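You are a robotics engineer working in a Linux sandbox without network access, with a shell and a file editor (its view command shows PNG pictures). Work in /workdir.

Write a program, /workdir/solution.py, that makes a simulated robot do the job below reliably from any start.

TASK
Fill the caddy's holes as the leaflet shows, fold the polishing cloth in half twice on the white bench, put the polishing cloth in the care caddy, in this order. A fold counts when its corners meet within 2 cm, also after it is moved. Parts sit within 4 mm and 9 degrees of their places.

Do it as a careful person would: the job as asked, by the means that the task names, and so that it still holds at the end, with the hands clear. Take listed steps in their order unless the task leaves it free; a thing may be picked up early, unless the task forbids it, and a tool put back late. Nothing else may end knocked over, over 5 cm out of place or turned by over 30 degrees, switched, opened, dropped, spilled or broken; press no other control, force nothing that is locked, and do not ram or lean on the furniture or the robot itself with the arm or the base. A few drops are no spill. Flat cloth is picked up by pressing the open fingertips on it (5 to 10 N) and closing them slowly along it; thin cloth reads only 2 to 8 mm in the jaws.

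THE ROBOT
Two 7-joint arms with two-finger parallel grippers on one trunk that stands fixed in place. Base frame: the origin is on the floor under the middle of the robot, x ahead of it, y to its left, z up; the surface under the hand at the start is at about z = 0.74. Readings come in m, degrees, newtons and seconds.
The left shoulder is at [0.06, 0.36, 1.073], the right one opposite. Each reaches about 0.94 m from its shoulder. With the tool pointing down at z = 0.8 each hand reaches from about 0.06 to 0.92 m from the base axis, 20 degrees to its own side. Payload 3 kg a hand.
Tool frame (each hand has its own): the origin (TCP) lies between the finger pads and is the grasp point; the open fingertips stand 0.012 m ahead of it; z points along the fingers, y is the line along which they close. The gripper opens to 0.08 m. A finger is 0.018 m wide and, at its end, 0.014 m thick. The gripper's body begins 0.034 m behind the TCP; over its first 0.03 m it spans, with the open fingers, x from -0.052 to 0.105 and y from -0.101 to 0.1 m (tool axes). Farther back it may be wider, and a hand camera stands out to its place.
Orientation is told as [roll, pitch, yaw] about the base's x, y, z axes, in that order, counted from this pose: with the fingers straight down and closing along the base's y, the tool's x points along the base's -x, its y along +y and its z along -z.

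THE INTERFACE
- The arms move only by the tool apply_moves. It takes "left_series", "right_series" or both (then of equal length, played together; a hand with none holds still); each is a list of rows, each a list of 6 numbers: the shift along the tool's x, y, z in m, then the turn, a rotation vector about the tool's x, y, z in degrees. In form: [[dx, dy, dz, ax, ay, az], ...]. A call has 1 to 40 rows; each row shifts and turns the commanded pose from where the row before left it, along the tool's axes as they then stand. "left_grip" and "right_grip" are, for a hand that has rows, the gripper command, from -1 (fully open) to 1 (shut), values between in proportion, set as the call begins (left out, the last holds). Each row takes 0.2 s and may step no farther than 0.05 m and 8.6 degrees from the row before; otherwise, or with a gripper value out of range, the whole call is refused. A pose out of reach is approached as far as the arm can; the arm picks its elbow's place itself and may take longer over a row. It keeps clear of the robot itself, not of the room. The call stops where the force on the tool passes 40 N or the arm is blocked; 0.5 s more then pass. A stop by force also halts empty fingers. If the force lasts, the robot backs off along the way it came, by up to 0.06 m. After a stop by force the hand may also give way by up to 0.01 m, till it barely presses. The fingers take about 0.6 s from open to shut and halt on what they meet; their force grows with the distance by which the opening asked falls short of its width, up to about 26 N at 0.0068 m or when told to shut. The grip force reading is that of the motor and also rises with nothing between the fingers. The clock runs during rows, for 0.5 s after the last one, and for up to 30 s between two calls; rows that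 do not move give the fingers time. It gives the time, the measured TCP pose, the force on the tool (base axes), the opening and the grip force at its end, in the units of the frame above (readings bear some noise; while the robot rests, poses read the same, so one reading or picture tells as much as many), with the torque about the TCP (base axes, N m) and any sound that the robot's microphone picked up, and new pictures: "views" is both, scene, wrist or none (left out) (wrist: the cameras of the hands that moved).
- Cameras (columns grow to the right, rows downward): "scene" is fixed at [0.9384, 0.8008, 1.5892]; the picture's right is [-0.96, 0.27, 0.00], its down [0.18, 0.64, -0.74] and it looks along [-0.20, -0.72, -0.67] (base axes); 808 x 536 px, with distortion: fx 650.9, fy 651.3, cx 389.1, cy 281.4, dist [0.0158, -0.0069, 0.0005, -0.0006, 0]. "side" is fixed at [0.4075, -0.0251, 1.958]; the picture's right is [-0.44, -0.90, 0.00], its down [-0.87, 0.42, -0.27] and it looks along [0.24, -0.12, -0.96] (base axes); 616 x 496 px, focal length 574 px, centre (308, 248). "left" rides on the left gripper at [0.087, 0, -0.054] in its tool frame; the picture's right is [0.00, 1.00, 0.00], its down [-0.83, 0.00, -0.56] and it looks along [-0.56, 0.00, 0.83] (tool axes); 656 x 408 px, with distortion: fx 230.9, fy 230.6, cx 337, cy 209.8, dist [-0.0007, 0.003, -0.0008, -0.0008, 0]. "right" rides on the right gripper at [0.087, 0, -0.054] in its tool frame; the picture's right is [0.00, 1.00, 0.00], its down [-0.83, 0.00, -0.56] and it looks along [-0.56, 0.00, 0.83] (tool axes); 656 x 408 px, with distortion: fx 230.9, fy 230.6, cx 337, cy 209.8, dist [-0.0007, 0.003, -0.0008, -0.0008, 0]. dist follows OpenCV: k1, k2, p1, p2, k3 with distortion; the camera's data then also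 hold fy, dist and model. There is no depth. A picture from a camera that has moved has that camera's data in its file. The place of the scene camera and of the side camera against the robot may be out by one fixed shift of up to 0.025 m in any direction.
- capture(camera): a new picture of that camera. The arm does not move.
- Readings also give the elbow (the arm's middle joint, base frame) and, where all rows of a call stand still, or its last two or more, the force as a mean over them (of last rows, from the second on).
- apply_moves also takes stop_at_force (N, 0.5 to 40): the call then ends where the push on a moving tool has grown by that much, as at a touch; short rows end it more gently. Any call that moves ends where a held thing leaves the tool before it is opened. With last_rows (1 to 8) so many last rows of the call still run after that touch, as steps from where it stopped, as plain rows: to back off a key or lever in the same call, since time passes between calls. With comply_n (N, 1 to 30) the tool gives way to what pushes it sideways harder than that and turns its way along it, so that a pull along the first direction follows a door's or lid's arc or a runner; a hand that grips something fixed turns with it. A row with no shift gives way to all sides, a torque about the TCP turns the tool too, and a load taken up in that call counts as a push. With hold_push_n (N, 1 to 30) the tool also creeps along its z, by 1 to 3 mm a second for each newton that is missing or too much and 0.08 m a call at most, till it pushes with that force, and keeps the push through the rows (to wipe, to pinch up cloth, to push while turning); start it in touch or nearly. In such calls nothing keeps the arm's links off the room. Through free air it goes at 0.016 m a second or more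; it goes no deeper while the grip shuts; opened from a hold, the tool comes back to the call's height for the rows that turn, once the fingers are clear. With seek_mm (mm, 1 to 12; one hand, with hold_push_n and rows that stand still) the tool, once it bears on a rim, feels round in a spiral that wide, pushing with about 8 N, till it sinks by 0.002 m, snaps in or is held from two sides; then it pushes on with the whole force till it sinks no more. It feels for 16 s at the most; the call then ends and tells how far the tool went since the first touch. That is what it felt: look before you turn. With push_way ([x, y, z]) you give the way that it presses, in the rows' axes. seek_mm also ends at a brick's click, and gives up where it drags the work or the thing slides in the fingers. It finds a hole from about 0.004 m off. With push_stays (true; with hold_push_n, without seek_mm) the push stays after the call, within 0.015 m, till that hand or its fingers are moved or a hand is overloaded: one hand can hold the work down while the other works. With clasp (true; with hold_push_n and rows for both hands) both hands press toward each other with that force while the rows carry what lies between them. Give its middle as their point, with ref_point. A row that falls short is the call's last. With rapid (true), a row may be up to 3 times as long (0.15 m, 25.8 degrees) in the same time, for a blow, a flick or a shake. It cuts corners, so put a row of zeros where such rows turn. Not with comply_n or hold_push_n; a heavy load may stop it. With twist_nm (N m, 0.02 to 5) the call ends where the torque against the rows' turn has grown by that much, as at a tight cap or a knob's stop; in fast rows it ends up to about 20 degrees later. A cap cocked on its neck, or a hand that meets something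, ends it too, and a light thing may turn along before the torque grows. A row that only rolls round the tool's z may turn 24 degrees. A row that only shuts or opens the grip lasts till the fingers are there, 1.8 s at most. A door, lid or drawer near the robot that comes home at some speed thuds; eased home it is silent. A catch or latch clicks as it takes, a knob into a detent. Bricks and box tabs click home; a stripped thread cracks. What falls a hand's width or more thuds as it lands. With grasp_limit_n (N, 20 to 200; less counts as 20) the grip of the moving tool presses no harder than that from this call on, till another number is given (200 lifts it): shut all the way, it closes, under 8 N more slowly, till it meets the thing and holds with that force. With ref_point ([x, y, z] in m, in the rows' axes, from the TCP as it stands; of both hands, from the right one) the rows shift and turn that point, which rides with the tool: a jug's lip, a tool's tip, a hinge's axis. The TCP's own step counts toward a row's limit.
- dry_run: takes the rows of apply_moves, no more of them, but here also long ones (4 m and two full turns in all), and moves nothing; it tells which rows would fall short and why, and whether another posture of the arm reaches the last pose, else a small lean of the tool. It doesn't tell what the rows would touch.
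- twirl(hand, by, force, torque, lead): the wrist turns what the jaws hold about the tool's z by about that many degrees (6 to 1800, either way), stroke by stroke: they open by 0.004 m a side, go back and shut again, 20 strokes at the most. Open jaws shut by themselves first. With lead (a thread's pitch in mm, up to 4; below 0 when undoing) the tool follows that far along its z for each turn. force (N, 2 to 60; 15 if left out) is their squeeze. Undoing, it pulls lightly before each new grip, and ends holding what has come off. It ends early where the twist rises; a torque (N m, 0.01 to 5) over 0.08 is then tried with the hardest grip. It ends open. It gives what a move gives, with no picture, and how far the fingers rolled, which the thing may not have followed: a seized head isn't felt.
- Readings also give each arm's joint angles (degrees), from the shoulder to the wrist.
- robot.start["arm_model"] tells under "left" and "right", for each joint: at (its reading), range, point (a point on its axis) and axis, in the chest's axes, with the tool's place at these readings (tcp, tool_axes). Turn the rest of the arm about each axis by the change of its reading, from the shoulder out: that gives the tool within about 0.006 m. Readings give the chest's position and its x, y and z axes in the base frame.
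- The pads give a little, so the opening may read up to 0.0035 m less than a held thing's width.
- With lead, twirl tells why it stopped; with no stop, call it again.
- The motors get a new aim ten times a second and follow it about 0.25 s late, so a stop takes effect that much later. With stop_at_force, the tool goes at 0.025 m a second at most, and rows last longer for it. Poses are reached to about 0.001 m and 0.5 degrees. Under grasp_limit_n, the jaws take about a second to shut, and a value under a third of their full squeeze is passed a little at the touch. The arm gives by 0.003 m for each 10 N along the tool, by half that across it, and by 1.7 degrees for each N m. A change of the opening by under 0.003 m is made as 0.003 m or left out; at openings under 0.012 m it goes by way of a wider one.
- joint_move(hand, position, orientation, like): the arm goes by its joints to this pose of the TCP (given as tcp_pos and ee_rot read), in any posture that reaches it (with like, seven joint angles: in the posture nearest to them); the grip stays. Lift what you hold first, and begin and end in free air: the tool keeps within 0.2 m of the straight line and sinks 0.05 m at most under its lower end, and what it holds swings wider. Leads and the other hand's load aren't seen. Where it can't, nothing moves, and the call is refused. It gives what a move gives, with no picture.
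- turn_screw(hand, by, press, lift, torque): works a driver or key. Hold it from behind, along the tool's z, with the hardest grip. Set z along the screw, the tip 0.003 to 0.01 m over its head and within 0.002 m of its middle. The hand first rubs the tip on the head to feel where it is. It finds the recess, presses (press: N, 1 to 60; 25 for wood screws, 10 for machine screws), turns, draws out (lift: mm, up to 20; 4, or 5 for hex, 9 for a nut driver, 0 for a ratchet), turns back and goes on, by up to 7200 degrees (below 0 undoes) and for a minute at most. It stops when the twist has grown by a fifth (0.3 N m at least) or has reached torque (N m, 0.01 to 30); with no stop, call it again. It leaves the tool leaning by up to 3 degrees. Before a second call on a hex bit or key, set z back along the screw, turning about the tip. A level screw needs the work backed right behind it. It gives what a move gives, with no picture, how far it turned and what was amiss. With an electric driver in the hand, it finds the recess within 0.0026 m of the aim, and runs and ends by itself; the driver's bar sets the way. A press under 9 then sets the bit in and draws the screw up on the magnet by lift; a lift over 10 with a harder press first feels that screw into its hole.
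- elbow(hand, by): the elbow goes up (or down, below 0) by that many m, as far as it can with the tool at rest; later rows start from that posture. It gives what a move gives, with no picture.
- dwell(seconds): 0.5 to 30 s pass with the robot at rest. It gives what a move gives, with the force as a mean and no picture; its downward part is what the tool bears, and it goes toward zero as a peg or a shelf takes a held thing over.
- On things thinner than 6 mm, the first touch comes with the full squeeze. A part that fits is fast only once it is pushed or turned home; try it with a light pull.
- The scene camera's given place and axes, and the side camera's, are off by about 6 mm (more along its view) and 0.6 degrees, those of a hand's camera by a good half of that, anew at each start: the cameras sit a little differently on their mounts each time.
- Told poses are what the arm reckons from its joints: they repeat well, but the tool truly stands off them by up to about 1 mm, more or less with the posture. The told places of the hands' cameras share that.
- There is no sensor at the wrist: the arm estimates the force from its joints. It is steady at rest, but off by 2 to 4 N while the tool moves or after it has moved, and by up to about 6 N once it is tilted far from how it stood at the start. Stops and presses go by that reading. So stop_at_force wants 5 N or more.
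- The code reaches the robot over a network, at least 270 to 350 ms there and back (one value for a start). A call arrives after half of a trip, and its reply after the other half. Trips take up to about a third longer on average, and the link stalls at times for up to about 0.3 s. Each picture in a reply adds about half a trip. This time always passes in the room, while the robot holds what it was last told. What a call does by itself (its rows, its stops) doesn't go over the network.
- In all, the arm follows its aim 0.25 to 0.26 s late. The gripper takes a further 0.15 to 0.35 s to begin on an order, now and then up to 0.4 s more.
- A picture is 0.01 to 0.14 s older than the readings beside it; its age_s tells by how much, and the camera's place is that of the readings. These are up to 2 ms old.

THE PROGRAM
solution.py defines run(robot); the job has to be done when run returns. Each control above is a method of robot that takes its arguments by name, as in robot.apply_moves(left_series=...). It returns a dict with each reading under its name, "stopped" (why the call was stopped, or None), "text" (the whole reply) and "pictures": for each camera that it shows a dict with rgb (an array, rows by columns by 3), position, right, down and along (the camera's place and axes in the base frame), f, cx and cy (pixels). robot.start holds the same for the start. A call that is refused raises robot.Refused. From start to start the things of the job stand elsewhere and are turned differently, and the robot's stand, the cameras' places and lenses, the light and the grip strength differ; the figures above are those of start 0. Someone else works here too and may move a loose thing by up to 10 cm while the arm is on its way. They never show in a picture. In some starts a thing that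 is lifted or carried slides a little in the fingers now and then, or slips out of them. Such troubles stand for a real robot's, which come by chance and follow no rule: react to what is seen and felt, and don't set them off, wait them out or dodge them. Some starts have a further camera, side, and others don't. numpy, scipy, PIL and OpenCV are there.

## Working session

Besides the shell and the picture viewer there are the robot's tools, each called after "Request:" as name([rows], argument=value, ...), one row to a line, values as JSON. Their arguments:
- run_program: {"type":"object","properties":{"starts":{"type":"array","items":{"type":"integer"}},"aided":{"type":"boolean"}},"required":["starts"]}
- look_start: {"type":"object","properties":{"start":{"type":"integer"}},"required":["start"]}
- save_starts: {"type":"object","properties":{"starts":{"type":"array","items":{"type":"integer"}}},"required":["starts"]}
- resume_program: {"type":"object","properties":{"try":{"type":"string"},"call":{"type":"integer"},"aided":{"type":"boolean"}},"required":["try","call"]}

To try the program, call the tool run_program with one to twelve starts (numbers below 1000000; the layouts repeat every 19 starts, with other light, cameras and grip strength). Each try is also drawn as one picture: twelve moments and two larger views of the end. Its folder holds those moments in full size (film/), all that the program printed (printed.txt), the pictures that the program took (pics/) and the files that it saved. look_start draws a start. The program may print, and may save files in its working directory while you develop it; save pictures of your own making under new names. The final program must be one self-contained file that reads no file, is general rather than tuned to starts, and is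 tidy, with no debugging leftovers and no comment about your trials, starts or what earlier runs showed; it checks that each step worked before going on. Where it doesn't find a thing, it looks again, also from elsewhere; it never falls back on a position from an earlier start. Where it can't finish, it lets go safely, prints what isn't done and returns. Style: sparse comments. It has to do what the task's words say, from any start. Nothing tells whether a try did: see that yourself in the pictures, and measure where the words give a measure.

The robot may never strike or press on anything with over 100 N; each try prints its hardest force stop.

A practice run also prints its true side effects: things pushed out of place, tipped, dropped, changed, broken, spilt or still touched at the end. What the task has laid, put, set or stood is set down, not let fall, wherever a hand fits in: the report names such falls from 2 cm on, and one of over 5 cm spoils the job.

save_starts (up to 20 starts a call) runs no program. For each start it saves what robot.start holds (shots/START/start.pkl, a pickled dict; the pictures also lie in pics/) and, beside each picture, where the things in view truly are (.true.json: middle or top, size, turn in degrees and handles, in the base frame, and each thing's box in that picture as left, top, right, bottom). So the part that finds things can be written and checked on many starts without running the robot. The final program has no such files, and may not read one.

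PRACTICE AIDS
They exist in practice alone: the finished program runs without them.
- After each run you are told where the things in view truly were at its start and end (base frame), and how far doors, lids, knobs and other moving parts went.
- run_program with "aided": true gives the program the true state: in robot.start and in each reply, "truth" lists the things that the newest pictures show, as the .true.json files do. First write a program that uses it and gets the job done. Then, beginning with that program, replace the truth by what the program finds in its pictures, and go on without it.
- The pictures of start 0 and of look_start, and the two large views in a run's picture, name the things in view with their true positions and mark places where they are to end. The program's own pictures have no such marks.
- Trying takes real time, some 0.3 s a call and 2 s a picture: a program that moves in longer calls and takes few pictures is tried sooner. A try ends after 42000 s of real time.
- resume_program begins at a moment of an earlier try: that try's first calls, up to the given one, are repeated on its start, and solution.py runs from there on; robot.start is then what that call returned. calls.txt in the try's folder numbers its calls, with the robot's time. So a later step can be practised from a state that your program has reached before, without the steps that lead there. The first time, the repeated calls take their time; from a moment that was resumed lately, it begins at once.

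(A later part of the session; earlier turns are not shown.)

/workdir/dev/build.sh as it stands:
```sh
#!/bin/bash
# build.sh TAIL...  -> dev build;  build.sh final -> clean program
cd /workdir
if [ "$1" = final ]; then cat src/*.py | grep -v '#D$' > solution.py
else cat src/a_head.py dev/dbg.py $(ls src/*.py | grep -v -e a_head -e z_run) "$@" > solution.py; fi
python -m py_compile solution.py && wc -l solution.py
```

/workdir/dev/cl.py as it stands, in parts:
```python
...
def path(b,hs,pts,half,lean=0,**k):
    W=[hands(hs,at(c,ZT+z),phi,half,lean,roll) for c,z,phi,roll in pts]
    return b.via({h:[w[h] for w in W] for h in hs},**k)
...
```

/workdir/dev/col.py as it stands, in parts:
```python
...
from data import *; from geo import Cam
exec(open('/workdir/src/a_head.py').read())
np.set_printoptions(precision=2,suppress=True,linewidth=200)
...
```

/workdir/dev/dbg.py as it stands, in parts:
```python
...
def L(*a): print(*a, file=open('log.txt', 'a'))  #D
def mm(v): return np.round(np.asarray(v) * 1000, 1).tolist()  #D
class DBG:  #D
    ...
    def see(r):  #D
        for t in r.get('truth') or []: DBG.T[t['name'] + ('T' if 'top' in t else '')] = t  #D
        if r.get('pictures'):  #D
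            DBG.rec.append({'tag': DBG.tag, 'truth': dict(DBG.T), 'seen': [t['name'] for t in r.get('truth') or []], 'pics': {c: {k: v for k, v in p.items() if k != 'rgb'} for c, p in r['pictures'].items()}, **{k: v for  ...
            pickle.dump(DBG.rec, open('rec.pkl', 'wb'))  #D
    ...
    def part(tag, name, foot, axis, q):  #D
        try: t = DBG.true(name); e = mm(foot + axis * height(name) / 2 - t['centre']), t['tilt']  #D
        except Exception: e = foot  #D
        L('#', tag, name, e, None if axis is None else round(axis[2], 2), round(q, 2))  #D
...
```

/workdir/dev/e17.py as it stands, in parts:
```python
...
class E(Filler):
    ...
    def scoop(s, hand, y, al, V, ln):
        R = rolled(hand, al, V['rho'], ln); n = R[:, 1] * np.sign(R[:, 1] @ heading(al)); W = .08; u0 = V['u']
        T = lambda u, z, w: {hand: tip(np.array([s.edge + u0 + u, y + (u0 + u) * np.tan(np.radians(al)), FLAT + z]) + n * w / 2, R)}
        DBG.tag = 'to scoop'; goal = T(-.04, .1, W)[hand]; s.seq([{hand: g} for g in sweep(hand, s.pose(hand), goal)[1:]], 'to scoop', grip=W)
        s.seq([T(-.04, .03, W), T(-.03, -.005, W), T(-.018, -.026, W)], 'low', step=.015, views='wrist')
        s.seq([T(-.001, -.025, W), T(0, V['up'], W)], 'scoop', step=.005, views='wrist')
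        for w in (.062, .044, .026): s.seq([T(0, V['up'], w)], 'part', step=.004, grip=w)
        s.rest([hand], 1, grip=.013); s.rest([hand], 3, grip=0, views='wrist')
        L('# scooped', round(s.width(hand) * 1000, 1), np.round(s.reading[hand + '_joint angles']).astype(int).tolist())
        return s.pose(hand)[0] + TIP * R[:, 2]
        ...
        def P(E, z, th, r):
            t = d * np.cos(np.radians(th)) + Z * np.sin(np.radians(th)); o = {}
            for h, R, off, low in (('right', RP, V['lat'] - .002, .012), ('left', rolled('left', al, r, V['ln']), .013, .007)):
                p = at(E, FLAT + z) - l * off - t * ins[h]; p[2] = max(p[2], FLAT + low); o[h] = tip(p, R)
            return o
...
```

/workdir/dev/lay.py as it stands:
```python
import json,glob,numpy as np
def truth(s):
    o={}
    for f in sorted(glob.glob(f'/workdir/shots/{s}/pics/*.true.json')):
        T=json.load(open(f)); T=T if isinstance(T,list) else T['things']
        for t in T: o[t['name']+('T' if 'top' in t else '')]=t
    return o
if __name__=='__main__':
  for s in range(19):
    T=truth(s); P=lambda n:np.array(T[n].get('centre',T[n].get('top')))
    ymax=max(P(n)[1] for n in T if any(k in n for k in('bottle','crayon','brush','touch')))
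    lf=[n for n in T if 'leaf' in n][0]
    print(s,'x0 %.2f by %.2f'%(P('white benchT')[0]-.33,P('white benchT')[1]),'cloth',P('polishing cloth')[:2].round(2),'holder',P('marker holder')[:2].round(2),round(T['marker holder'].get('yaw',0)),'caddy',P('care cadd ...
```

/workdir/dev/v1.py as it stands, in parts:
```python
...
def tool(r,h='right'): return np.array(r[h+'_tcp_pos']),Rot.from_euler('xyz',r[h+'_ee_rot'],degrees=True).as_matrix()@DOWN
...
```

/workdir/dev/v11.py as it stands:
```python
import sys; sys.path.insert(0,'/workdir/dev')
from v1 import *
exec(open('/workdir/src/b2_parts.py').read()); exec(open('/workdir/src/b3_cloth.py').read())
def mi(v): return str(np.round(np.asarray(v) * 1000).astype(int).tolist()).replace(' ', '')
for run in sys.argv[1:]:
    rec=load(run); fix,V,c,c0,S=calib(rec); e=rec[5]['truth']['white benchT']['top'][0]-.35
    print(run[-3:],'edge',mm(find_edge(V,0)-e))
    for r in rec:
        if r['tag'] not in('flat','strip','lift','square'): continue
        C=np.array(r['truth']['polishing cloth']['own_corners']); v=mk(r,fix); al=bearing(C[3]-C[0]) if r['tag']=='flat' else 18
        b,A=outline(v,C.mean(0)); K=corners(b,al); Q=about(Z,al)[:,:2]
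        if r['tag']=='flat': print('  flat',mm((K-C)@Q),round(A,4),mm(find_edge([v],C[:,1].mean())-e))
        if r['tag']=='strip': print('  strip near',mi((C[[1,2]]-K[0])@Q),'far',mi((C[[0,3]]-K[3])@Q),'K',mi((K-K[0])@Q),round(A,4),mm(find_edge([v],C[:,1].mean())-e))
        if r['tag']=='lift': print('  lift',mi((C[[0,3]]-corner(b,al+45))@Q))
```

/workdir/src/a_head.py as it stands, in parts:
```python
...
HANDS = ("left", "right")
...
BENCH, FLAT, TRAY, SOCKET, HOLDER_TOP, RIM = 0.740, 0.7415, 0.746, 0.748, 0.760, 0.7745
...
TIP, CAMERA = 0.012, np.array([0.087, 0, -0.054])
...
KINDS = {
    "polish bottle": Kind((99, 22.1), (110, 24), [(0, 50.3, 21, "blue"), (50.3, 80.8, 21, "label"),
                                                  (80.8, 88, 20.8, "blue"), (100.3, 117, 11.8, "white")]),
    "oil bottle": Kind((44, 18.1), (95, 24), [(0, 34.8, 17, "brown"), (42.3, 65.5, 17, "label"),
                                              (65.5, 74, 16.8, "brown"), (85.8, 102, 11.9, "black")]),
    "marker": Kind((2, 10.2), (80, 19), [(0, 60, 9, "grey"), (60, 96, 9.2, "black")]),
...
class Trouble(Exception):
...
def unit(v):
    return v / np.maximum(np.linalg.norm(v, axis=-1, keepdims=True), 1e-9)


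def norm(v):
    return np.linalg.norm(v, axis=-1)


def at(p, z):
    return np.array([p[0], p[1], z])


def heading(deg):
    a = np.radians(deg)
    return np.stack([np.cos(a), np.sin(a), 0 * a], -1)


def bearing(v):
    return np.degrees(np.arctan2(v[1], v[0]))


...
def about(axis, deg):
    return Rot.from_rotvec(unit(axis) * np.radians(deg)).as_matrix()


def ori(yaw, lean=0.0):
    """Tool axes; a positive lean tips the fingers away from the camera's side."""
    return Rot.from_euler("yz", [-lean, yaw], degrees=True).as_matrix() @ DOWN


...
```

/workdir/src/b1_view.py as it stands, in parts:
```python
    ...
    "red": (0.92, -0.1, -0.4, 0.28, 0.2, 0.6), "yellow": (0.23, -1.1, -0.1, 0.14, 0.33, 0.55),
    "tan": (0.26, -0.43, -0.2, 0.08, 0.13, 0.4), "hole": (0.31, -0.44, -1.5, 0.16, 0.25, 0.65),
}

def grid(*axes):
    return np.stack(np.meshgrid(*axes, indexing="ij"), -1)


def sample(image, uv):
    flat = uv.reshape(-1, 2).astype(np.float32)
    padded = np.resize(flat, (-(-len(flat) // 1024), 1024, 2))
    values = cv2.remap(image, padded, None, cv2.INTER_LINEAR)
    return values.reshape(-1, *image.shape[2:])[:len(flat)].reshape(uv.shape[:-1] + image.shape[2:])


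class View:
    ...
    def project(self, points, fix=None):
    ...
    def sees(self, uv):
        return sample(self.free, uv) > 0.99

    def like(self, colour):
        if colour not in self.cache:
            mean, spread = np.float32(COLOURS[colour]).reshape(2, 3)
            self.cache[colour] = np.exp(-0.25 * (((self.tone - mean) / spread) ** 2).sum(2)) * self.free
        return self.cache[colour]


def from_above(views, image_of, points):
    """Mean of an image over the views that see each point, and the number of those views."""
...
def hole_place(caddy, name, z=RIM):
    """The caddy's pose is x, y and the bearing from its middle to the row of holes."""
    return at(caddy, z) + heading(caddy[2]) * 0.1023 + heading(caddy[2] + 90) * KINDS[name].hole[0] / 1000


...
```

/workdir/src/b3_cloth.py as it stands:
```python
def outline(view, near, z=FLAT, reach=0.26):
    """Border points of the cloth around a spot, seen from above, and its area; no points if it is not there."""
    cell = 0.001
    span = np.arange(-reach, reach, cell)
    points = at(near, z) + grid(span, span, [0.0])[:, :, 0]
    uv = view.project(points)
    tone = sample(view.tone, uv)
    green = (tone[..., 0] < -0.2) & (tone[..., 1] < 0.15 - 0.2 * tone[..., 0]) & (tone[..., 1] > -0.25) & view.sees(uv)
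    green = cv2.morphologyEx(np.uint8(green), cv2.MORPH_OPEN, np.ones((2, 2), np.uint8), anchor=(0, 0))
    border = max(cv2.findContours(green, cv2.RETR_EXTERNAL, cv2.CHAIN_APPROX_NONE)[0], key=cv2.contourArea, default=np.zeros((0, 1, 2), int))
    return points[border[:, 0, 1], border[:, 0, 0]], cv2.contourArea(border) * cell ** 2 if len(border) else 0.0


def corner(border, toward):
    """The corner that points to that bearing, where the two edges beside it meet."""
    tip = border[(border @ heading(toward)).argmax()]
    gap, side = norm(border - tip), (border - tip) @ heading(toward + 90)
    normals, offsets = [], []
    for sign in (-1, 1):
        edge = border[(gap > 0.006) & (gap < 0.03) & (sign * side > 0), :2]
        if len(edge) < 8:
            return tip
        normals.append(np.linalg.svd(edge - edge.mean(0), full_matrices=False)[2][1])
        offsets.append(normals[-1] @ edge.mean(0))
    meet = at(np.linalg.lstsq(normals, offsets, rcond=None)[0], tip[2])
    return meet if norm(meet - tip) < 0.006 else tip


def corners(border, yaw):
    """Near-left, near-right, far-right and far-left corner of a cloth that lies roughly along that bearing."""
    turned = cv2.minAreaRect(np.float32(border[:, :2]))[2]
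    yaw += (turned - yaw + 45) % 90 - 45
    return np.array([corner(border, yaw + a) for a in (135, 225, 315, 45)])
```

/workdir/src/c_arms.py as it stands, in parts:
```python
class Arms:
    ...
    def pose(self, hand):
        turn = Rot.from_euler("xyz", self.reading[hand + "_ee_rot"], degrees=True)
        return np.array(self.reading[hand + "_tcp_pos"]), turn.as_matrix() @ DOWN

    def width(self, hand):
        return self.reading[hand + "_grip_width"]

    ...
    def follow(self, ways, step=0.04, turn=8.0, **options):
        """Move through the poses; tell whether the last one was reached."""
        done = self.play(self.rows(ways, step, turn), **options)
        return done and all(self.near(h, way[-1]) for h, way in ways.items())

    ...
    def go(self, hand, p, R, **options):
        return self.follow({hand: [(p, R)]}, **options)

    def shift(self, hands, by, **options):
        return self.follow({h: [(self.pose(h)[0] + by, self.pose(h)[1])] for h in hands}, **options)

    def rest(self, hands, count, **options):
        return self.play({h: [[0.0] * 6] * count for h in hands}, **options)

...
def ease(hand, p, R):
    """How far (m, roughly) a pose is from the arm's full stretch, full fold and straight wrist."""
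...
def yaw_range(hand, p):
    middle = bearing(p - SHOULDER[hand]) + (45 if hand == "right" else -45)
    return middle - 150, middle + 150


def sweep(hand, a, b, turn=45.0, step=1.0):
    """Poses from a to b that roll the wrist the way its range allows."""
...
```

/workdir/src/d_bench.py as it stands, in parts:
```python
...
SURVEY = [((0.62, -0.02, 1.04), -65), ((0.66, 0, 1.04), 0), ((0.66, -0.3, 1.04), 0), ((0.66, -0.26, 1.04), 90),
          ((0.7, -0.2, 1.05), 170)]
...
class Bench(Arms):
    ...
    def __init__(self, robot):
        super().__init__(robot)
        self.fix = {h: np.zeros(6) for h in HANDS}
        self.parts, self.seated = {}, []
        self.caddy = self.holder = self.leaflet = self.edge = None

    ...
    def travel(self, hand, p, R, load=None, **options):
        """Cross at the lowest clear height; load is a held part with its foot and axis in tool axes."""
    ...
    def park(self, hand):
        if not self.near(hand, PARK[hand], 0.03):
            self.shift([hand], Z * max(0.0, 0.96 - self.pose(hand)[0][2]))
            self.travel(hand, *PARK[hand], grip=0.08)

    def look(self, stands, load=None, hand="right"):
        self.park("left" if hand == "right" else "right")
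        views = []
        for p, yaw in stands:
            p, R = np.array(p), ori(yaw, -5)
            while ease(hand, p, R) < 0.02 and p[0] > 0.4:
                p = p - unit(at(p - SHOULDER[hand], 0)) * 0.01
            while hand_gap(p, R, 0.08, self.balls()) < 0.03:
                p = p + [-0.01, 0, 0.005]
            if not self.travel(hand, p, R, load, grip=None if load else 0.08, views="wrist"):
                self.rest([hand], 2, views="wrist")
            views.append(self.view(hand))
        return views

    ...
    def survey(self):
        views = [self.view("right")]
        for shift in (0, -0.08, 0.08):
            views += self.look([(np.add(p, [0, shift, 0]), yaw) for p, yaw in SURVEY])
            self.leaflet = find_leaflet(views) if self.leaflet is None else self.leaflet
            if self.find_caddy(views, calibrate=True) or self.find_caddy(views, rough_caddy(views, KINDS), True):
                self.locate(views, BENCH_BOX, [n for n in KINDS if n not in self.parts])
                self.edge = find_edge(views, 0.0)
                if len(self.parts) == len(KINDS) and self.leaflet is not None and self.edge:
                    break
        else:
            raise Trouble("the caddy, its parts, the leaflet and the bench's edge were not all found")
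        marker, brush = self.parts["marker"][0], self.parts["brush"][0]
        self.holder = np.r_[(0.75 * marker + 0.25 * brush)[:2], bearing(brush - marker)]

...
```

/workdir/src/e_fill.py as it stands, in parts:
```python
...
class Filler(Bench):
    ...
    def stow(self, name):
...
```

View /workdir/v/a.png

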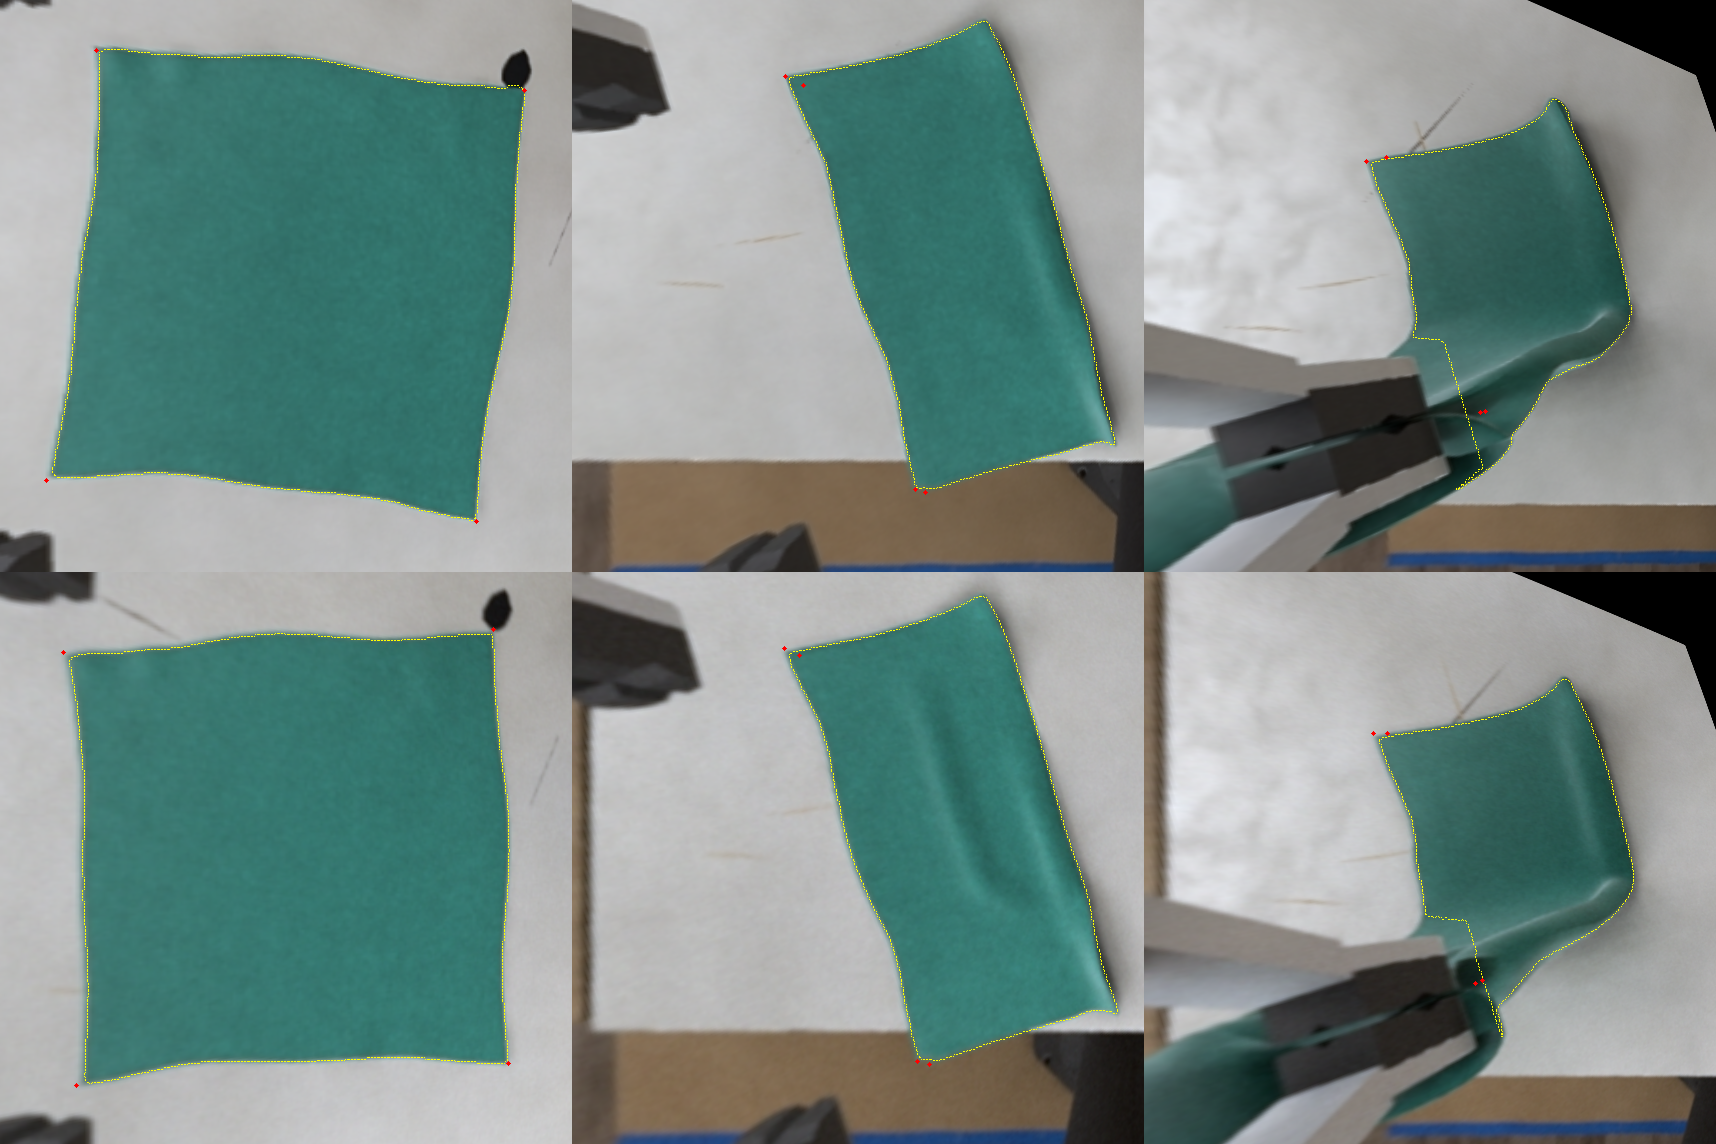

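```bash
cd /workdir; sed -i 's/green = (tone\[..., 0\] < -0.2)/green = (tone[..., 0] < -0.13)/' src/b3_cloth.py; python dev/v11.py runs/022_start{1,20,6,44} | cut -c1-120; cat > /tmp/l.py <<'E'
import sys; sys.path.insert(0,'/workdir/dev')
from lay import *
exec(''.join(open('/workdir/src/'+f).read() for f in ['a_head.py','c_arms.py']))
for s in range(19):
    T=truth(s); P=lambda n:np.array(T[n].get('centre',T[n].get('top'))); C=np.array(T['polishing cloth']['own_corners']); e=P('white benchT')[0]-.35
    a,b=(C[0]+C[3])/2,(C[1]+C[2])/2; phi=bearing(a-b); c=at((a+b)/2,.7535); hy=P('marker holder')[1]
    q=np.array([e+.255,hy+.115,.76])
    print(s,'edge %.2f'%e,'cloth',c[:2].round(2),round(phi),'holder',P('marker holder')[:2].round(2),round(T['marker holder'].get('yaw',0)),'caddy',P('care caddy')[:2].round(2),round(T['care caddy'].get('yaw',0)),
      'ease pinchR %.3f L %.3f landR %.3f layL %.3f'%(ease('right',c-heading(phi)*.131,ori(phi)),ease('left',c+heading(phi)*.131,ori(phi-180)),ease('right',q+X*.03,ori(90,10)),ease('left',q,ori(180))))
E
python /tmp/l.py
```

```text
rt1 edge 1.4
  flat [[-0.7, -3.5], [-1.2, -1.1], [2.5, -1.3], [-0.3, -1.1]] 0.0887 0.7
  strip near [[0,1],[-7,-9]] far [[2,1],[-8,-7]] K [[0,0],[-13,-144],[295,-150],[301,-2]] 0.0441 0.7
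t20 edge 1.2
  flat [[1.5, -1.7], [-0.0, -0.4], [3.6, -1.1], [2.7, -1.0]] 0.0892 2.7
  strip near [[2,0],[-2,-6]] far [[0,-1],[-10,-10]] K [[0,0],[-8,-144],[301,-149],[305,-2]] 0.0443 2.1
  lift [[0,1],[-1,-13]]
rt6 edge 1.3
  flat [[-1.2, -3.4], [-1.3, -0.5], [-2.0, 0.5], [-0.9, -1.7]] 0.0883 1.2
  strip near [[2,1],[-3,-7]] far [[3,-1],[-5,-9]] K [[0,0],[-8,-145],[300,-146],[303,0]] 0.0437 1.5
  lift [[3,0],[0,-9]]
t44 edge 2.5
  flat [[-0.5, -3.7], [-1.5, -2.0], [-1.3, -1.5], [0.9, -2.8]] 0.0888 2.1
  strip near [[2,2],[-3,-5]] far [[2,1],[-6,-8]] K [[0,0],[2,-145],[309,-125],[303,21]] 0.0442 2.1
  lift [[3,3],[10,-11]]
0 edge 0.46 cloth [0.68 0.18] 97 holder [ 0.57 -0.08] -99 caddy [ 0.64 -0.28] -7 ease pinchR 0.046 L 0.090 landR 0.022 layL 0.070
1 edge 0.36 cloth [0.6  0.21] 85 holder [ 0.6 -0.1] -78 caddy [ 0.58 -0.3 ] -93 ease pinchR 0.108 L 0.081 landR 0.098 layL 0.102
2 edge 0.36 cloth [0.57 0.2 ] 88 holder [ 0.5  -0.06] -85 caddy [ 0.57 -0.26] -89 ease pinchR 0.104 L 0.074 landR 0.101 layL 0.098
3 edge 0.41 cloth [0.62 0.26] 86 holder [ 0.59 -0.06] -78 caddy [ 0.67 -0.27] -90 ease pinchR 0.062 L 0.084 landR 0.057 layL 0.108
4 edge 0.46 cloth [0.68 0.08] 87 holder [ 0.61 -0.2 ] -100 caddy [ 0.67 -0.41] -79 ease pinchR 0.108 L 0.098 landR 0.071 layL 0.009
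5 edge 0.46 cloth [0.67 0.15] 94 holder [ 0.57 -0.07] -104 caddy [ 0.62 -0.28] -90 ease pinchR 0.071 L 0.091 landR 0.018 layL 0.073
6 edge 0.41 cloth [0.63 0.1 ] 93 holder [ 0.52 -0.17] -100 caddy [ 0.62 -0.38] -177 ease pinchR 0.103 L 0.085 landR 0.103 layL 0.065
7 edge 0.46 cloth [0.69 0.12] 99 holder [ 0.6  -0.16] -96 caddy [ 0.66 -0.37] 84 ease pinchR 0.064 L 0.093 landR 0.058 layL 0.029
8 edge 0.41 cloth [0.64 0.29] 91 holder [0.59 0.01] -86 caddy [ 0.61 -0.18] -104 ease pinchR 0.020 L 0.086 landR 0.018 layL 0.101
9 edge 0.41 cloth [0.62 0.17] 98 holder [ 0.54 -0.12] -106 caddy [ 0.6  -0.37] 4 ease pinchR 0.093 L 0.080 landR 0.085 layL 0.093
10 edge 0.36 cloth [0.57 0.1 ] 94 holder [ 0.46 -0.12] -108 caddy [ 0.53 -0.33] -84 ease pinchR 0.093 L 0.074 landR 0.096 layL 0.105
11 edge 0.36 cloth [0.57 0.15] 94 holder [ 0.47 -0.07] -91 caddy [ 0.6 -0.3] 61 ease pinchR 0.099 L 0.072 landR 0.101 layL 0.099
12 edge 0.31 cloth [0.5  0.11] 90 holder [ 0.46 -0.14] -86 caddy [ 0.47 -0.32] -92 ease pinchR 0.080 L 0.062 landR 0.084 layL 0.098
13 edge 0.46 cloth [0.66 0.25] 80 holder [ 0.64 -0.04] -99 caddy [ 0.63 -0.24] -93 ease pinchR 0.041 L 0.096 landR 0.005 layL 0.085
14 edge 0.46 cloth [0.67 0.15] 94 holder [ 0.57 -0.07] -80 caddy [ 0.64 -0.26] -95 ease pinchR 0.071 L 0.091 landR 0.018 layL 0.074
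15 edge 0.36 cloth [0.57 0.25] 94 holder [ 0.57 -0.02] -94 caddy [ 0.54 -0.2 ] -91 ease pinchR 0.090 L 0.071 landR 0.078 layL 0.094
16 edge 0.51 cloth [0.72 0.25] 94 holder [0.62 0.02] -75 caddy [ 0.69 -0.2 ] 99 ease pinchR -0.025 L 0.101 landR -0.069 layL 0.059
17 edge 0.36 cloth [0.57 0.24] 91 holder [0.54 0.02] -93 caddy [ 0.55 -0.25] -171 ease pinchR 0.100 L 0.072 landR 0.055 layL 0.091
18 edge 0.51 cloth [0.75 0.09] 95 holder [ 0.64 -0.16] -91 caddy [ 0.74 -0.35] -176 ease pinchR 0.032 L 0.108 landR 0.012 layL -0.013
```

```bash
cd /workdir; cat >> src/b3_cloth.py <<'E'


def unmoved(view, border):
    """Whether the cloth's border near this camera is still where it was."""
    border = border[norm(border - view.given) < 0.22]
    out = unit(at(view.tool[0], FLAT) + 0.13 * unit(at(-view.tool[1][:, 0], 0)) - border) * -0.005
    inner, outer = view.project(border - out), view.project(border + out)
    step = (sample(view.tone, outer) - sample(view.tone, inner))[view.sees(inner) & view.sees(outer), 0]
    return len(step) > 50 and (step > 0.12).mean() > 0.6
E
python - <<'E'
import re
p='/workdir/src/d_bench.py'; s=open(p).read()
s=s.replace('def look(self, stands, load=None, hand="right"):\n        self.park("left" if hand == "right" else "right")','def look(self, stands, load=None, lean=-5):\n        hand = "right"\n        self.park("left")')
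s=s.replace('p, R = np.array(p), ori(yaw, -5)','p, R = np.array(p), ori(yaw, lean)')
s=s.replace('self.caddy = self.holder = self.leaflet = self.edge = None','self.caddy = self.holder = self.leaflet = self.edge = self.cloth = None')
s=s.replace("        marker, brush = self.parts[\"marker\"][0]","        self.cloth = rough_cloth(views)\n        marker, brush = self.parts[\"marker\"][0]")
open(p,'w').write(s)
p='/workdir/src/b3_cloth.py'; s=open(p).read()
s=s.replace('''def corner(border''','''def rough_cloth(views):
    """Middle of the cloth, or None."""
    points = grid(np.arange(0.25, 0.95, 0.005), np.arange(-0.6, 0.6, 0.005), [FLAT])[:, :, 0]
    cover = cv2.GaussianBlur(from_above(views, lambda v: v.like("cloth"), points)[0], (0, 0), 12)
    return points[np.unravel_index(cover.argmax(), cover.shape)] if cover.max() > 0.15 else None


def corner(border''')
open(p,'w').write(s)
p='/workdir/src/a_head.py'; s=open(p).read()
s=s.replace('''"hole": (0.31, -0.44, -1.5, 0.16, 0.25, 0.65),''','''"hole": (0.31, -0.44, -1.5, 0.16, 0.25, 0.65),
    "cloth": (-0.55, -0.04, -0.34, 0.2, 0.1, 0.4),''')
open(p,'w').write(s)
E
grep -n 'COLOURS = ' src/*.py; grep -n '"cloth"' src/*.py
cat > src/f_cloth.py <<'E'


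# Fingertip paths as (advance, height) in m; the roll is in degrees.
LAY = [(0, 0.135, 1), (0.02, 0.118, 1), (0.045, 0.098, 1), (0.07, 0.075, 0.75), (0.095, 0.05, 0.5), (0.118, 0.026, 0.25),
       (0.135, 0.012, 0.1), (0.145, 0.008, 0)]
PEEL = [(0.001, 0.023), (0.005, 0.058), (0.016, 0.095), (0.038, 0.124), (0.07, 0.133)]
ARC = [(-0.111, 0.116), (-0.08, 0.1), (-0.058, 0.081), (-0.038, 0.06), (-0.022, 0.039), (-0.01, 0.019), (-0.003, 0.006), (0, 0)]
HANG = [(0.005, 0.025, 26), (0.02, 0.06, 20), (0.05, 0.1, 12), (0.07, 0.135, 4), (0.08, 0.17, 0), (0.08, 0.29, 0)]
DRAPE = [(0, 0.128), (0.03, 0.118), (0.06, 0.102), (0.085, 0.082), (0.108, 0.056), (0.125, 0.03), (0.137, 0.01), (0.148, 0)]
ROLL, LEAN, TWIST = 28, 10, 45
OVERHANG, OVERHANG4, GAP, GAP4 = 0.018, 0.018, 0.008, 0.006
INSET, SPAN, PULL, SHORT, LAND, IRON, ASIDE = 0.016, 0.116, 0.0, 0.0, 0.009, 0.025, 0.0


def by_tips(p, R):
    return p - TIP * R[:, 2], R


def astride(middle, yaw, lean=0.0, roll=0.0, half=0.131):
    """Both hands back to back on a line, the left one toward that bearing."""
    return {"left": by_tips(middle + heading(yaw) * half, about(heading(yaw), roll) @ ori(yaw - 180)),
            "right": by_tips(middle - heading(yaw) * half, ori(yaw, lean))}


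def sideways(hand, roll=0.0, lean=0.0):
    """Jaws closing along x with the camera outward; a roll tips the fingers away from the robot."""
    return about(Y, -roll) @ ori(90 if hand == "right" else -90, lean)


class Folder(Filler):
    """Folds the cloth and lays it in the caddy's tray."""

    def together(self, stands, **options):
        return self.follow({h: [s[h] for s in stands] for h in stands[0]}, **options)

    def see_cloth(self, yaw=90, z=1.0, level=FLAT):
        """The cloth's border from above."""
        for _ in range(5):
            if self.cloth is None:
                self.cloth = rough_cloth(self.look(SURVEY + [((0.55, 0.15, 1.05), 60)]))
                continue
            view = self.look([(at(self.cloth + heading(yaw) * 0.02, z), yaw)], lean=-20)[0]
            border, area = outline(view, self.cloth, level)
            before, self.cloth = self.cloth, border.mean(0) if area > 0.008 else None
            if self.cloth is not None and norm(self.cloth - before) < 0.04:
                return border
        raise Trouble("the cloth was not found")

    def drag(self, p, yaw, to, turn=0.0):
        """Press the right hand's open fingertips on the cloth and slide it."""
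        DBG.tag = 'drag'  #D
        self.travel("right", at(p, 0.8), ori(yaw), grip=0.08)
        self.go("right", at(p, FLAT + TIP + 0.008), ori(yaw), step=0.02)
        self.rest(["right"], 5, hold_push_n=5)
        z = self.pose("right")[0][2]
        way = [(at(q, z), ori(yaw + turn)) for q in (p + 0.3 * (to - p), to)]
        self.follow({"right": way}, step=0.008, turn=4, hold_push_n=5)
        self.shift(["right"], Z * 0.08, step=0.02)

    def pinch_middle(self):
        """Pinch both ends of the flat cloth's middle line; return that line's middle and bearing."""
        for _ in range(6):
            DBG.tag = 'flat'  #D
            border = self.see_cloth(180, 1.04)
            c = corners(border, 0)
            DBG.cloth('flat', c)  #D
            if abs(norm(c - np.roll(c, 1, 0)) - 0.3).max() > 0.04:
                raise Trouble("the cloth does not lie flat")
            yaw = bearing(c[0] + c[3] - c[1] - c[2])
            middle = c.mean(0) + heading(yaw - 90) * 0.0015
            lack = 0.012 - ease("right", *astride(middle, yaw)["right"])
            if lack > 0:
                spot = c[1] + unit(middle - c[1]) * 0.075
                self.drag(spot, yaw + 45, spot + unit(c[1] - middle) * (lack + 0.015))
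                self.cloth = middle
                continue
            DBG.tag = 'pinch'  #D
            for hand in ("right", "left"):
                self.travel(hand, *astride(at(middle, 0.9), yaw, half=0.14)[hand], grip=0.04)
            self.together([astride(at(middle, FLAT + 0.05), yaw)] * 3, views="wrist")
            if unmoved(self.view("right"), border) and self.together([astride(at(middle, FLAT + 0.001), yaw)], step=0.02):
                for count, opening in ((3, None), (1, 0.028), (1, 0.016), (4, 0.0)):
                    self.rest(HANDS, count, grip=opening, hold_push_n=7)
                L('# held', mm([self.width(h) for h in HANDS]))  #D
                if all(0.0013 < self.width(h) < 0.003 for h in HANDS):
                    return middle, yaw
                self.rest(HANDS, 2, grip=0.05)
            L('# pinch again')  #D
            self.shift(HANDS, Z * 0.1, step=0.02)
        raise Trouble("the cloth could not be pinched")

    def lane(self):
        """y of the strip's fold: clear of the other things and within the left arm's reach."""
        balls = self.balls()
        balls = balls[(balls[:, 0] < self.edge + 0.38) & (balls[:, 2] > BENCH)]
        y = (balls[:, 1] + balls[:, 3] + np.where(balls[:, 2] > HOLDER_TOP, 0.12, 0.05)).max()
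        while ease("left", *astride(np.array([self.edge + 0.135, y, FLAT]), 0)["left"]) < 0.02 and y < 0.2:
            y += 0.005
        return y

    def first_fold(self):
        """Lift the middle line and lay the doubled cloth down with one end over the bench's edge."""
        middle, yaw = self.pinch_middle()
        hem = np.array([self.edge - OVERHANG + 0.156, self.lane() + 0.155, FLAT])
        way = [astride(middle + Z * z, yaw) for z in (0.015, 0.04, 0.075, 0.11, 0.145, 0.16)]
        way += [astride(middle + (hem + Y * 0.02 - middle) * u + Z * 0.16, yaw * (1 - u), LEAN * u) for u in np.linspace(0, 1, 14)[1:]]
        DBG.tag = 'hoist'  #D
        self.together(way + [astride(hem + Y * 0.02 + Z * 0.16, 0, LEAN, TWIST)] * 4, views="wrist")
        DBG.cloth('hoist')  #D
        DBG.tag = 'lay'  #D
        self.together([astride(hem - Y * u + Z * z, 0, LEAN, TWIST * roll) for u, z, roll in LAY])
        self.rest(HANDS, 3, grip=0.05)
        self.shift(HANDS, Z * 0.14, step=0.025)
        (left, _), (right, _) = self.pose("left"), self.pose("right")
        DBG.tag = 'apart'  #D
        self.together([{"left": (left + a, ori(turn - 180)), "right": (right + b, ori(turn))} for a, b, turn in (
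            ([0, 0.08, 0.02], [0, -0.08, 0.06], 10), ([-0.02, 0.2, 0.05], [0.04, -0.12, 0.08], 50), ([-0.06, 0.28, 0.08], [0.1, -0.1, 0.1], 90))])
        self.cloth = hem - Y * 0.08

    def overhang(self, border, y):
        return self.edge - border[abs(border[:, 1] - y) < 0.008, 0].min(initial=1)

    def scoop(self, hand, y, gap, lean=0.0):
        """Slip one finger under the cloth where it overhangs the bench's edge, and close on it."""
        R = sideways(hand, ROLL, lean)
        across = R[:, 1] * np.sign(R[0, 1])

        def stand(out, z, opening=0.08):
            return by_tips(np.array([self.edge - gap - out, y, FLAT + z]) + across * opening / 2, R)

        DBG.tag = 'to scoop'  #D
        self.follow({hand: sweep(hand, self.pose(hand), stand(0.045, 0.1))[1:]}, grip=0.08)
        DBG.tag = 'low'  #D
        self.follow({hand: [stand(0.045, 0.03), stand(0.035, -0.005), stand(0.022, -0.025)]}, step=0.015, views="wrist")
        DBG.tag = 'scoop'  #D
        self.follow({hand: [stand(0.001, -0.024), stand(0, 0.003)]}, step=0.005)
        for opening in (0.062, 0.044, 0.026):
            self.go(hand, *stand(0, 0.003, opening), step=0.004, grip=opening)
        self.rest([hand], 1, grip=0.013)
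        self.rest([hand], 3, grip=0.0, views="wrist")
        L('# scooped', hand, mm(self.width(hand)))  #D
        p, R = self.pose(hand)
        return p + TIP * R[:, 2]

    def let_fall(self, hands, ahead):
        """Open, and smooth the held edge down with the rear fingers."""
        DBG.tag = 'loose'  #D
        self.rest(hands, 2, grip=0.018 if IRON else 0.04)
        if IRON:
            self.shift(hands, ahead * IRON, step=0.007, grip=0.03)
        self.shift(hands, Z * 0.13, step=0.02)

    def second_fold(self):
        """Take the strip's near corners and lay them on the far ones."""
        DBG.tag = 'strip'  #D
        border = self.see_cloth()
        c = corners(border, 0)
        DBG.cloth('strip', c)  #D
        y = {"left": c[0, 1] - INSET, "right": c[0, 1] - INSET - SPAN}
        over = self.overhang(border, y["left"])
        L('# over', mm([self.overhang(border, y[h]) for h in HANDS]), 'edge err', mm(self.edge - DBG.edge()))  #D
        self.travel("right", np.array([self.edge + 0.08, y["right"] - 0.2, 1.0]), sideways("right"))
        lean, tips = {"left": 0, "right": LEAN}, {}
        for hand in HANDS:
            tips[hand] = self.scoop(hand, y[hand], GAP, lean[hand])
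            DBG.tag = 'upright'  #D
            self.go(hand, *by_tips(tips[hand] + Z * 0.004, sideways(hand, 0, lean[hand])), turn=5)
        DBG.cloth('scooped', origin=tips["left"])  #D
        if min(self.width(h) for h in HANDS) < 0.0007:
            raise Trouble("the strip's corners could not be gripped")

        def stand(p):
            return {h: by_tips(p - Y * SPAN * (h == "right"), sideways(h, 0, lean[h])) for h in HANDS}

        start, pull = at(tips["left"], FLAT), PULL
        while ease("right", *stand(start + X * (0.265 - pull))["right"]) < 0.015 and pull < 0.08:
            pull += 0.005
        DBG.tag = 'lift'  #D
        way = [stand(start + X * (u - pull * z / 0.133) + Z * z) for u, z in PEEL]
        self.together(way + way[-1:] * 2, step=0.02, views="wrist")
        far = corner(outline(self.view("right"), start + X * 0.2)[0], 45)
        DBG.cloth('lifted %.3f' % pull, origin=far)  #D
        end = far - X * (over + start[0] - self.edge + SHORT) - Y * (INSET + 0.002) + Z * LAND
        DBG.tag = 'arc'  #D
        self.together([stand(end + X * u + Z * z) for u, z in ARC], step=0.02, views="wrist")
        DBG.cloth('landed', origin=far)  #D
        self.let_fall(HANDS, X)
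        DBG.cloth('fold2', origin=far)  #D
        self.cloth = far - [0.075, 0.075, 0]

    def to_edge(self):
        """Turn the square's loose edges to the robot and slide them over the bench's edge; return where to grip."""
        DBG.tag = 'square'  #D
        c = corners(self.see_cloth(z=0.95), 0)
        DBG.cloth('square', c)  #D
        yaw = bearing(c[3] - c[0])
        spot = (c[0] + c[3]) / 2 + heading(yaw - 90) * 0.045
        self.cloth = np.array([self.edge + 0.06, c[:, 1].mean() + 0.01, FLAT])
        self.drag(spot, yaw + 90, at([self.edge + 0.045 - OVERHANG4, self.cloth[1]], FLAT), 90 - yaw)
        for _ in range(4):
            DBG.tag = 'edge'  #D
            border = self.see_cloth(z=0.95)
            c = corners(border, 0)
            y = (c[0, 1] + c[1, 1]) / 2
            over = self.overhang(border, y + ASIDE)
            DBG.cloth('edge %.1f' % (over * 1000), origin=np.array([self.edge, y + ASIDE, FLAT]))  #D
            if abs(over - OVERHANG4) < 0.004:
                return y + ASIDE, over
            spot = np.array([self.edge + max(0.03, 0.045 - over), y, FLAT])
            self.drag(spot, 180, spot + X * (over - OVERHANG4))
        raise Trouble("the folded cloth could not be brought to the bench's edge")

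    def lay_in_tray(self):
        y, over = self.to_edge()
        tips = self.scoop("right", y, GAP4)
        DBG.cloth('scooped4', origin=tips)  #D
        flap = over + tips[0] - self.edge
        DBG.tag = 'hang'  #D
        self.follow({"right": [by_tips(tips + X * u + Z * z, sideways("right", roll)) for u, z, roll in HANG]}, step=0.025, views="wrist")
        DBG.cloth('hung')  #D
        middle = at(self.caddy, TRAY + LAND + 0.002) - heading(self.caddy[2]) * 0.03
        lo, hi = yaw_range("right", middle)
        yaw = self.caddy[2] if (self.caddy[2] - lo) % 360 < hi - lo else self.caddy[2] + 180
        R = ori(yaw)
        end = middle + R[:, 1] * (0.08 - flap) + heading(yaw) * ASIDE
        way = [by_tips(end + R[:, 1] * (u - DRAPE[-1][0]) + Z * z, R) for u, z in DRAPE]
        DBG.tag = 'carry'  #D
        self.follow({"right": sweep("right", self.pose("right"), (at(way[0][0], 1.05), R))[1:] + [(at(way[0][0], 0.93), R)] * 3}, step=0.03, views="wrist")
        DBG.tag = 'tray'  #D
        self.follow({"right": way}, step=0.02, views="wrist")
        DBG.cloth('down')  #D
        self.let_fall(["right"], R[:, 1])
        self.cloth = middle
        DBG.tag = 'end'  #D
        border = self.see_cloth(yaw, 0.97, TRAY + 0.005)
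        DBG.cloth('END %s' % mm((border.mean(0) - middle) @ R[:, :2]))  #D
E
cat >> dev/dbg.py <<'E'
    @staticmethod  #D
    def edge(): return DBG.T['white benchT']['top'][0] - .35 if DBG.T else 0  #D
    @staticmethod  #D
    def cloth(tag, seen=None, origin=None):  #D
        mi = lambda v: str(np.round(np.asarray(v) * 1000).astype(int).tolist()).replace(' ', '')  #D
        T = DBG.T.get('polishing cloth')  #D
        if not T: return L('##', tag, '' if seen is None else mi(seen[:, :2]))  #D
        C = np.array(T['own_corners']); D = max(norm(a - c) for a in C for c in C)  #D
        if tag == 'flat': return L('## flat', mi((seen - C)[:, :2]))  #D
        if tag == 'strip': return L('## strip near', mi(C[[1, 2]] - seen[0]), 'far', mi(C[[0, 3]] - seen[3]), 'over', mi(DBG.edge() - C[[1, 2], 0]), 'seen', mi((seen - seen[0])[1:, :2]), mi(seen[0, 1]))  #D
        L('##', tag, mi(C - (at(C[3], .741) if origin is None else origin)), T['top_z'], T['lies_open'], 'D', mi(D))  #D
E
cat > dev/z_full.py <<'E'


def run(robot):
    try:
        no = int(os.getcwd().split('start')[-1]); V = VAR[no % len(VAR)]; globals().update(V); L(V)
        job = Folder(robot); DBG.tag = 'start'; DBG.see(robot.start); DBG.tag = 'survey'
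        job.survey()
        for name in KINDS if PARTS else []:
            try: job.stow(name); DBG.part('seated %.0f' % job.reading['clock'], name, hole_place(job.caddy, name, SOCKET), Z, 0)
            except Trouble: L('!! crash', traceback.format_exc()); job.rest(HANDS, 2, grip=.08); break
        job.first_fold(); job.second_fold(); job.lay_in_tray(); job.park('right'); L('## clock', job.reading['clock'])
    except Exception: L('!! crash', traceback.format_exc())
E
cat > dev/var.py <<'E'


PARTS = True
VAR = [{}, dict(TWIST=0, IRON=0, ASIDE=.03, GAP=.011), dict(TWIST=60, PULL=-.025, IRON=.04, OVERHANG=.016, GAP=.006, OVERHANG4=.015, GAP4=.004),
       dict(TWIST=30, SPAN=.11, LEAN=13, IRON=0, LAND=.012, ASIDE=.045, OVERHANG=.02), dict(SPAN=.122, PULL=-.025, LEAN=8, LAND=.006, ASIDE=.015, OVERHANG4=.021, ROLL=24), dict(TWIST=60, IRON=.015, LAND=.012, ASIDE=.03, OVERHANG4=.015)]
E
dev/build.sh dev/var.py dev/z_full.py; python dev/v11.py runs/022_start1 | head -2
```

```text
src/b1_view.py:4:COLOURS = {
src/b3_cloth.py:19:    cover = cv2.GaussianBlur(from_above(views, lambda v: v.like("cloth"), points)[0], (0, 0), 12)
1271 solution.py
rt1 edge 1.4
  flat [[-0.7, -3.5], [-1.2, -1.1], [2.5, -1.3], [-0.3, -1.1]] 0.0887 0.7
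```

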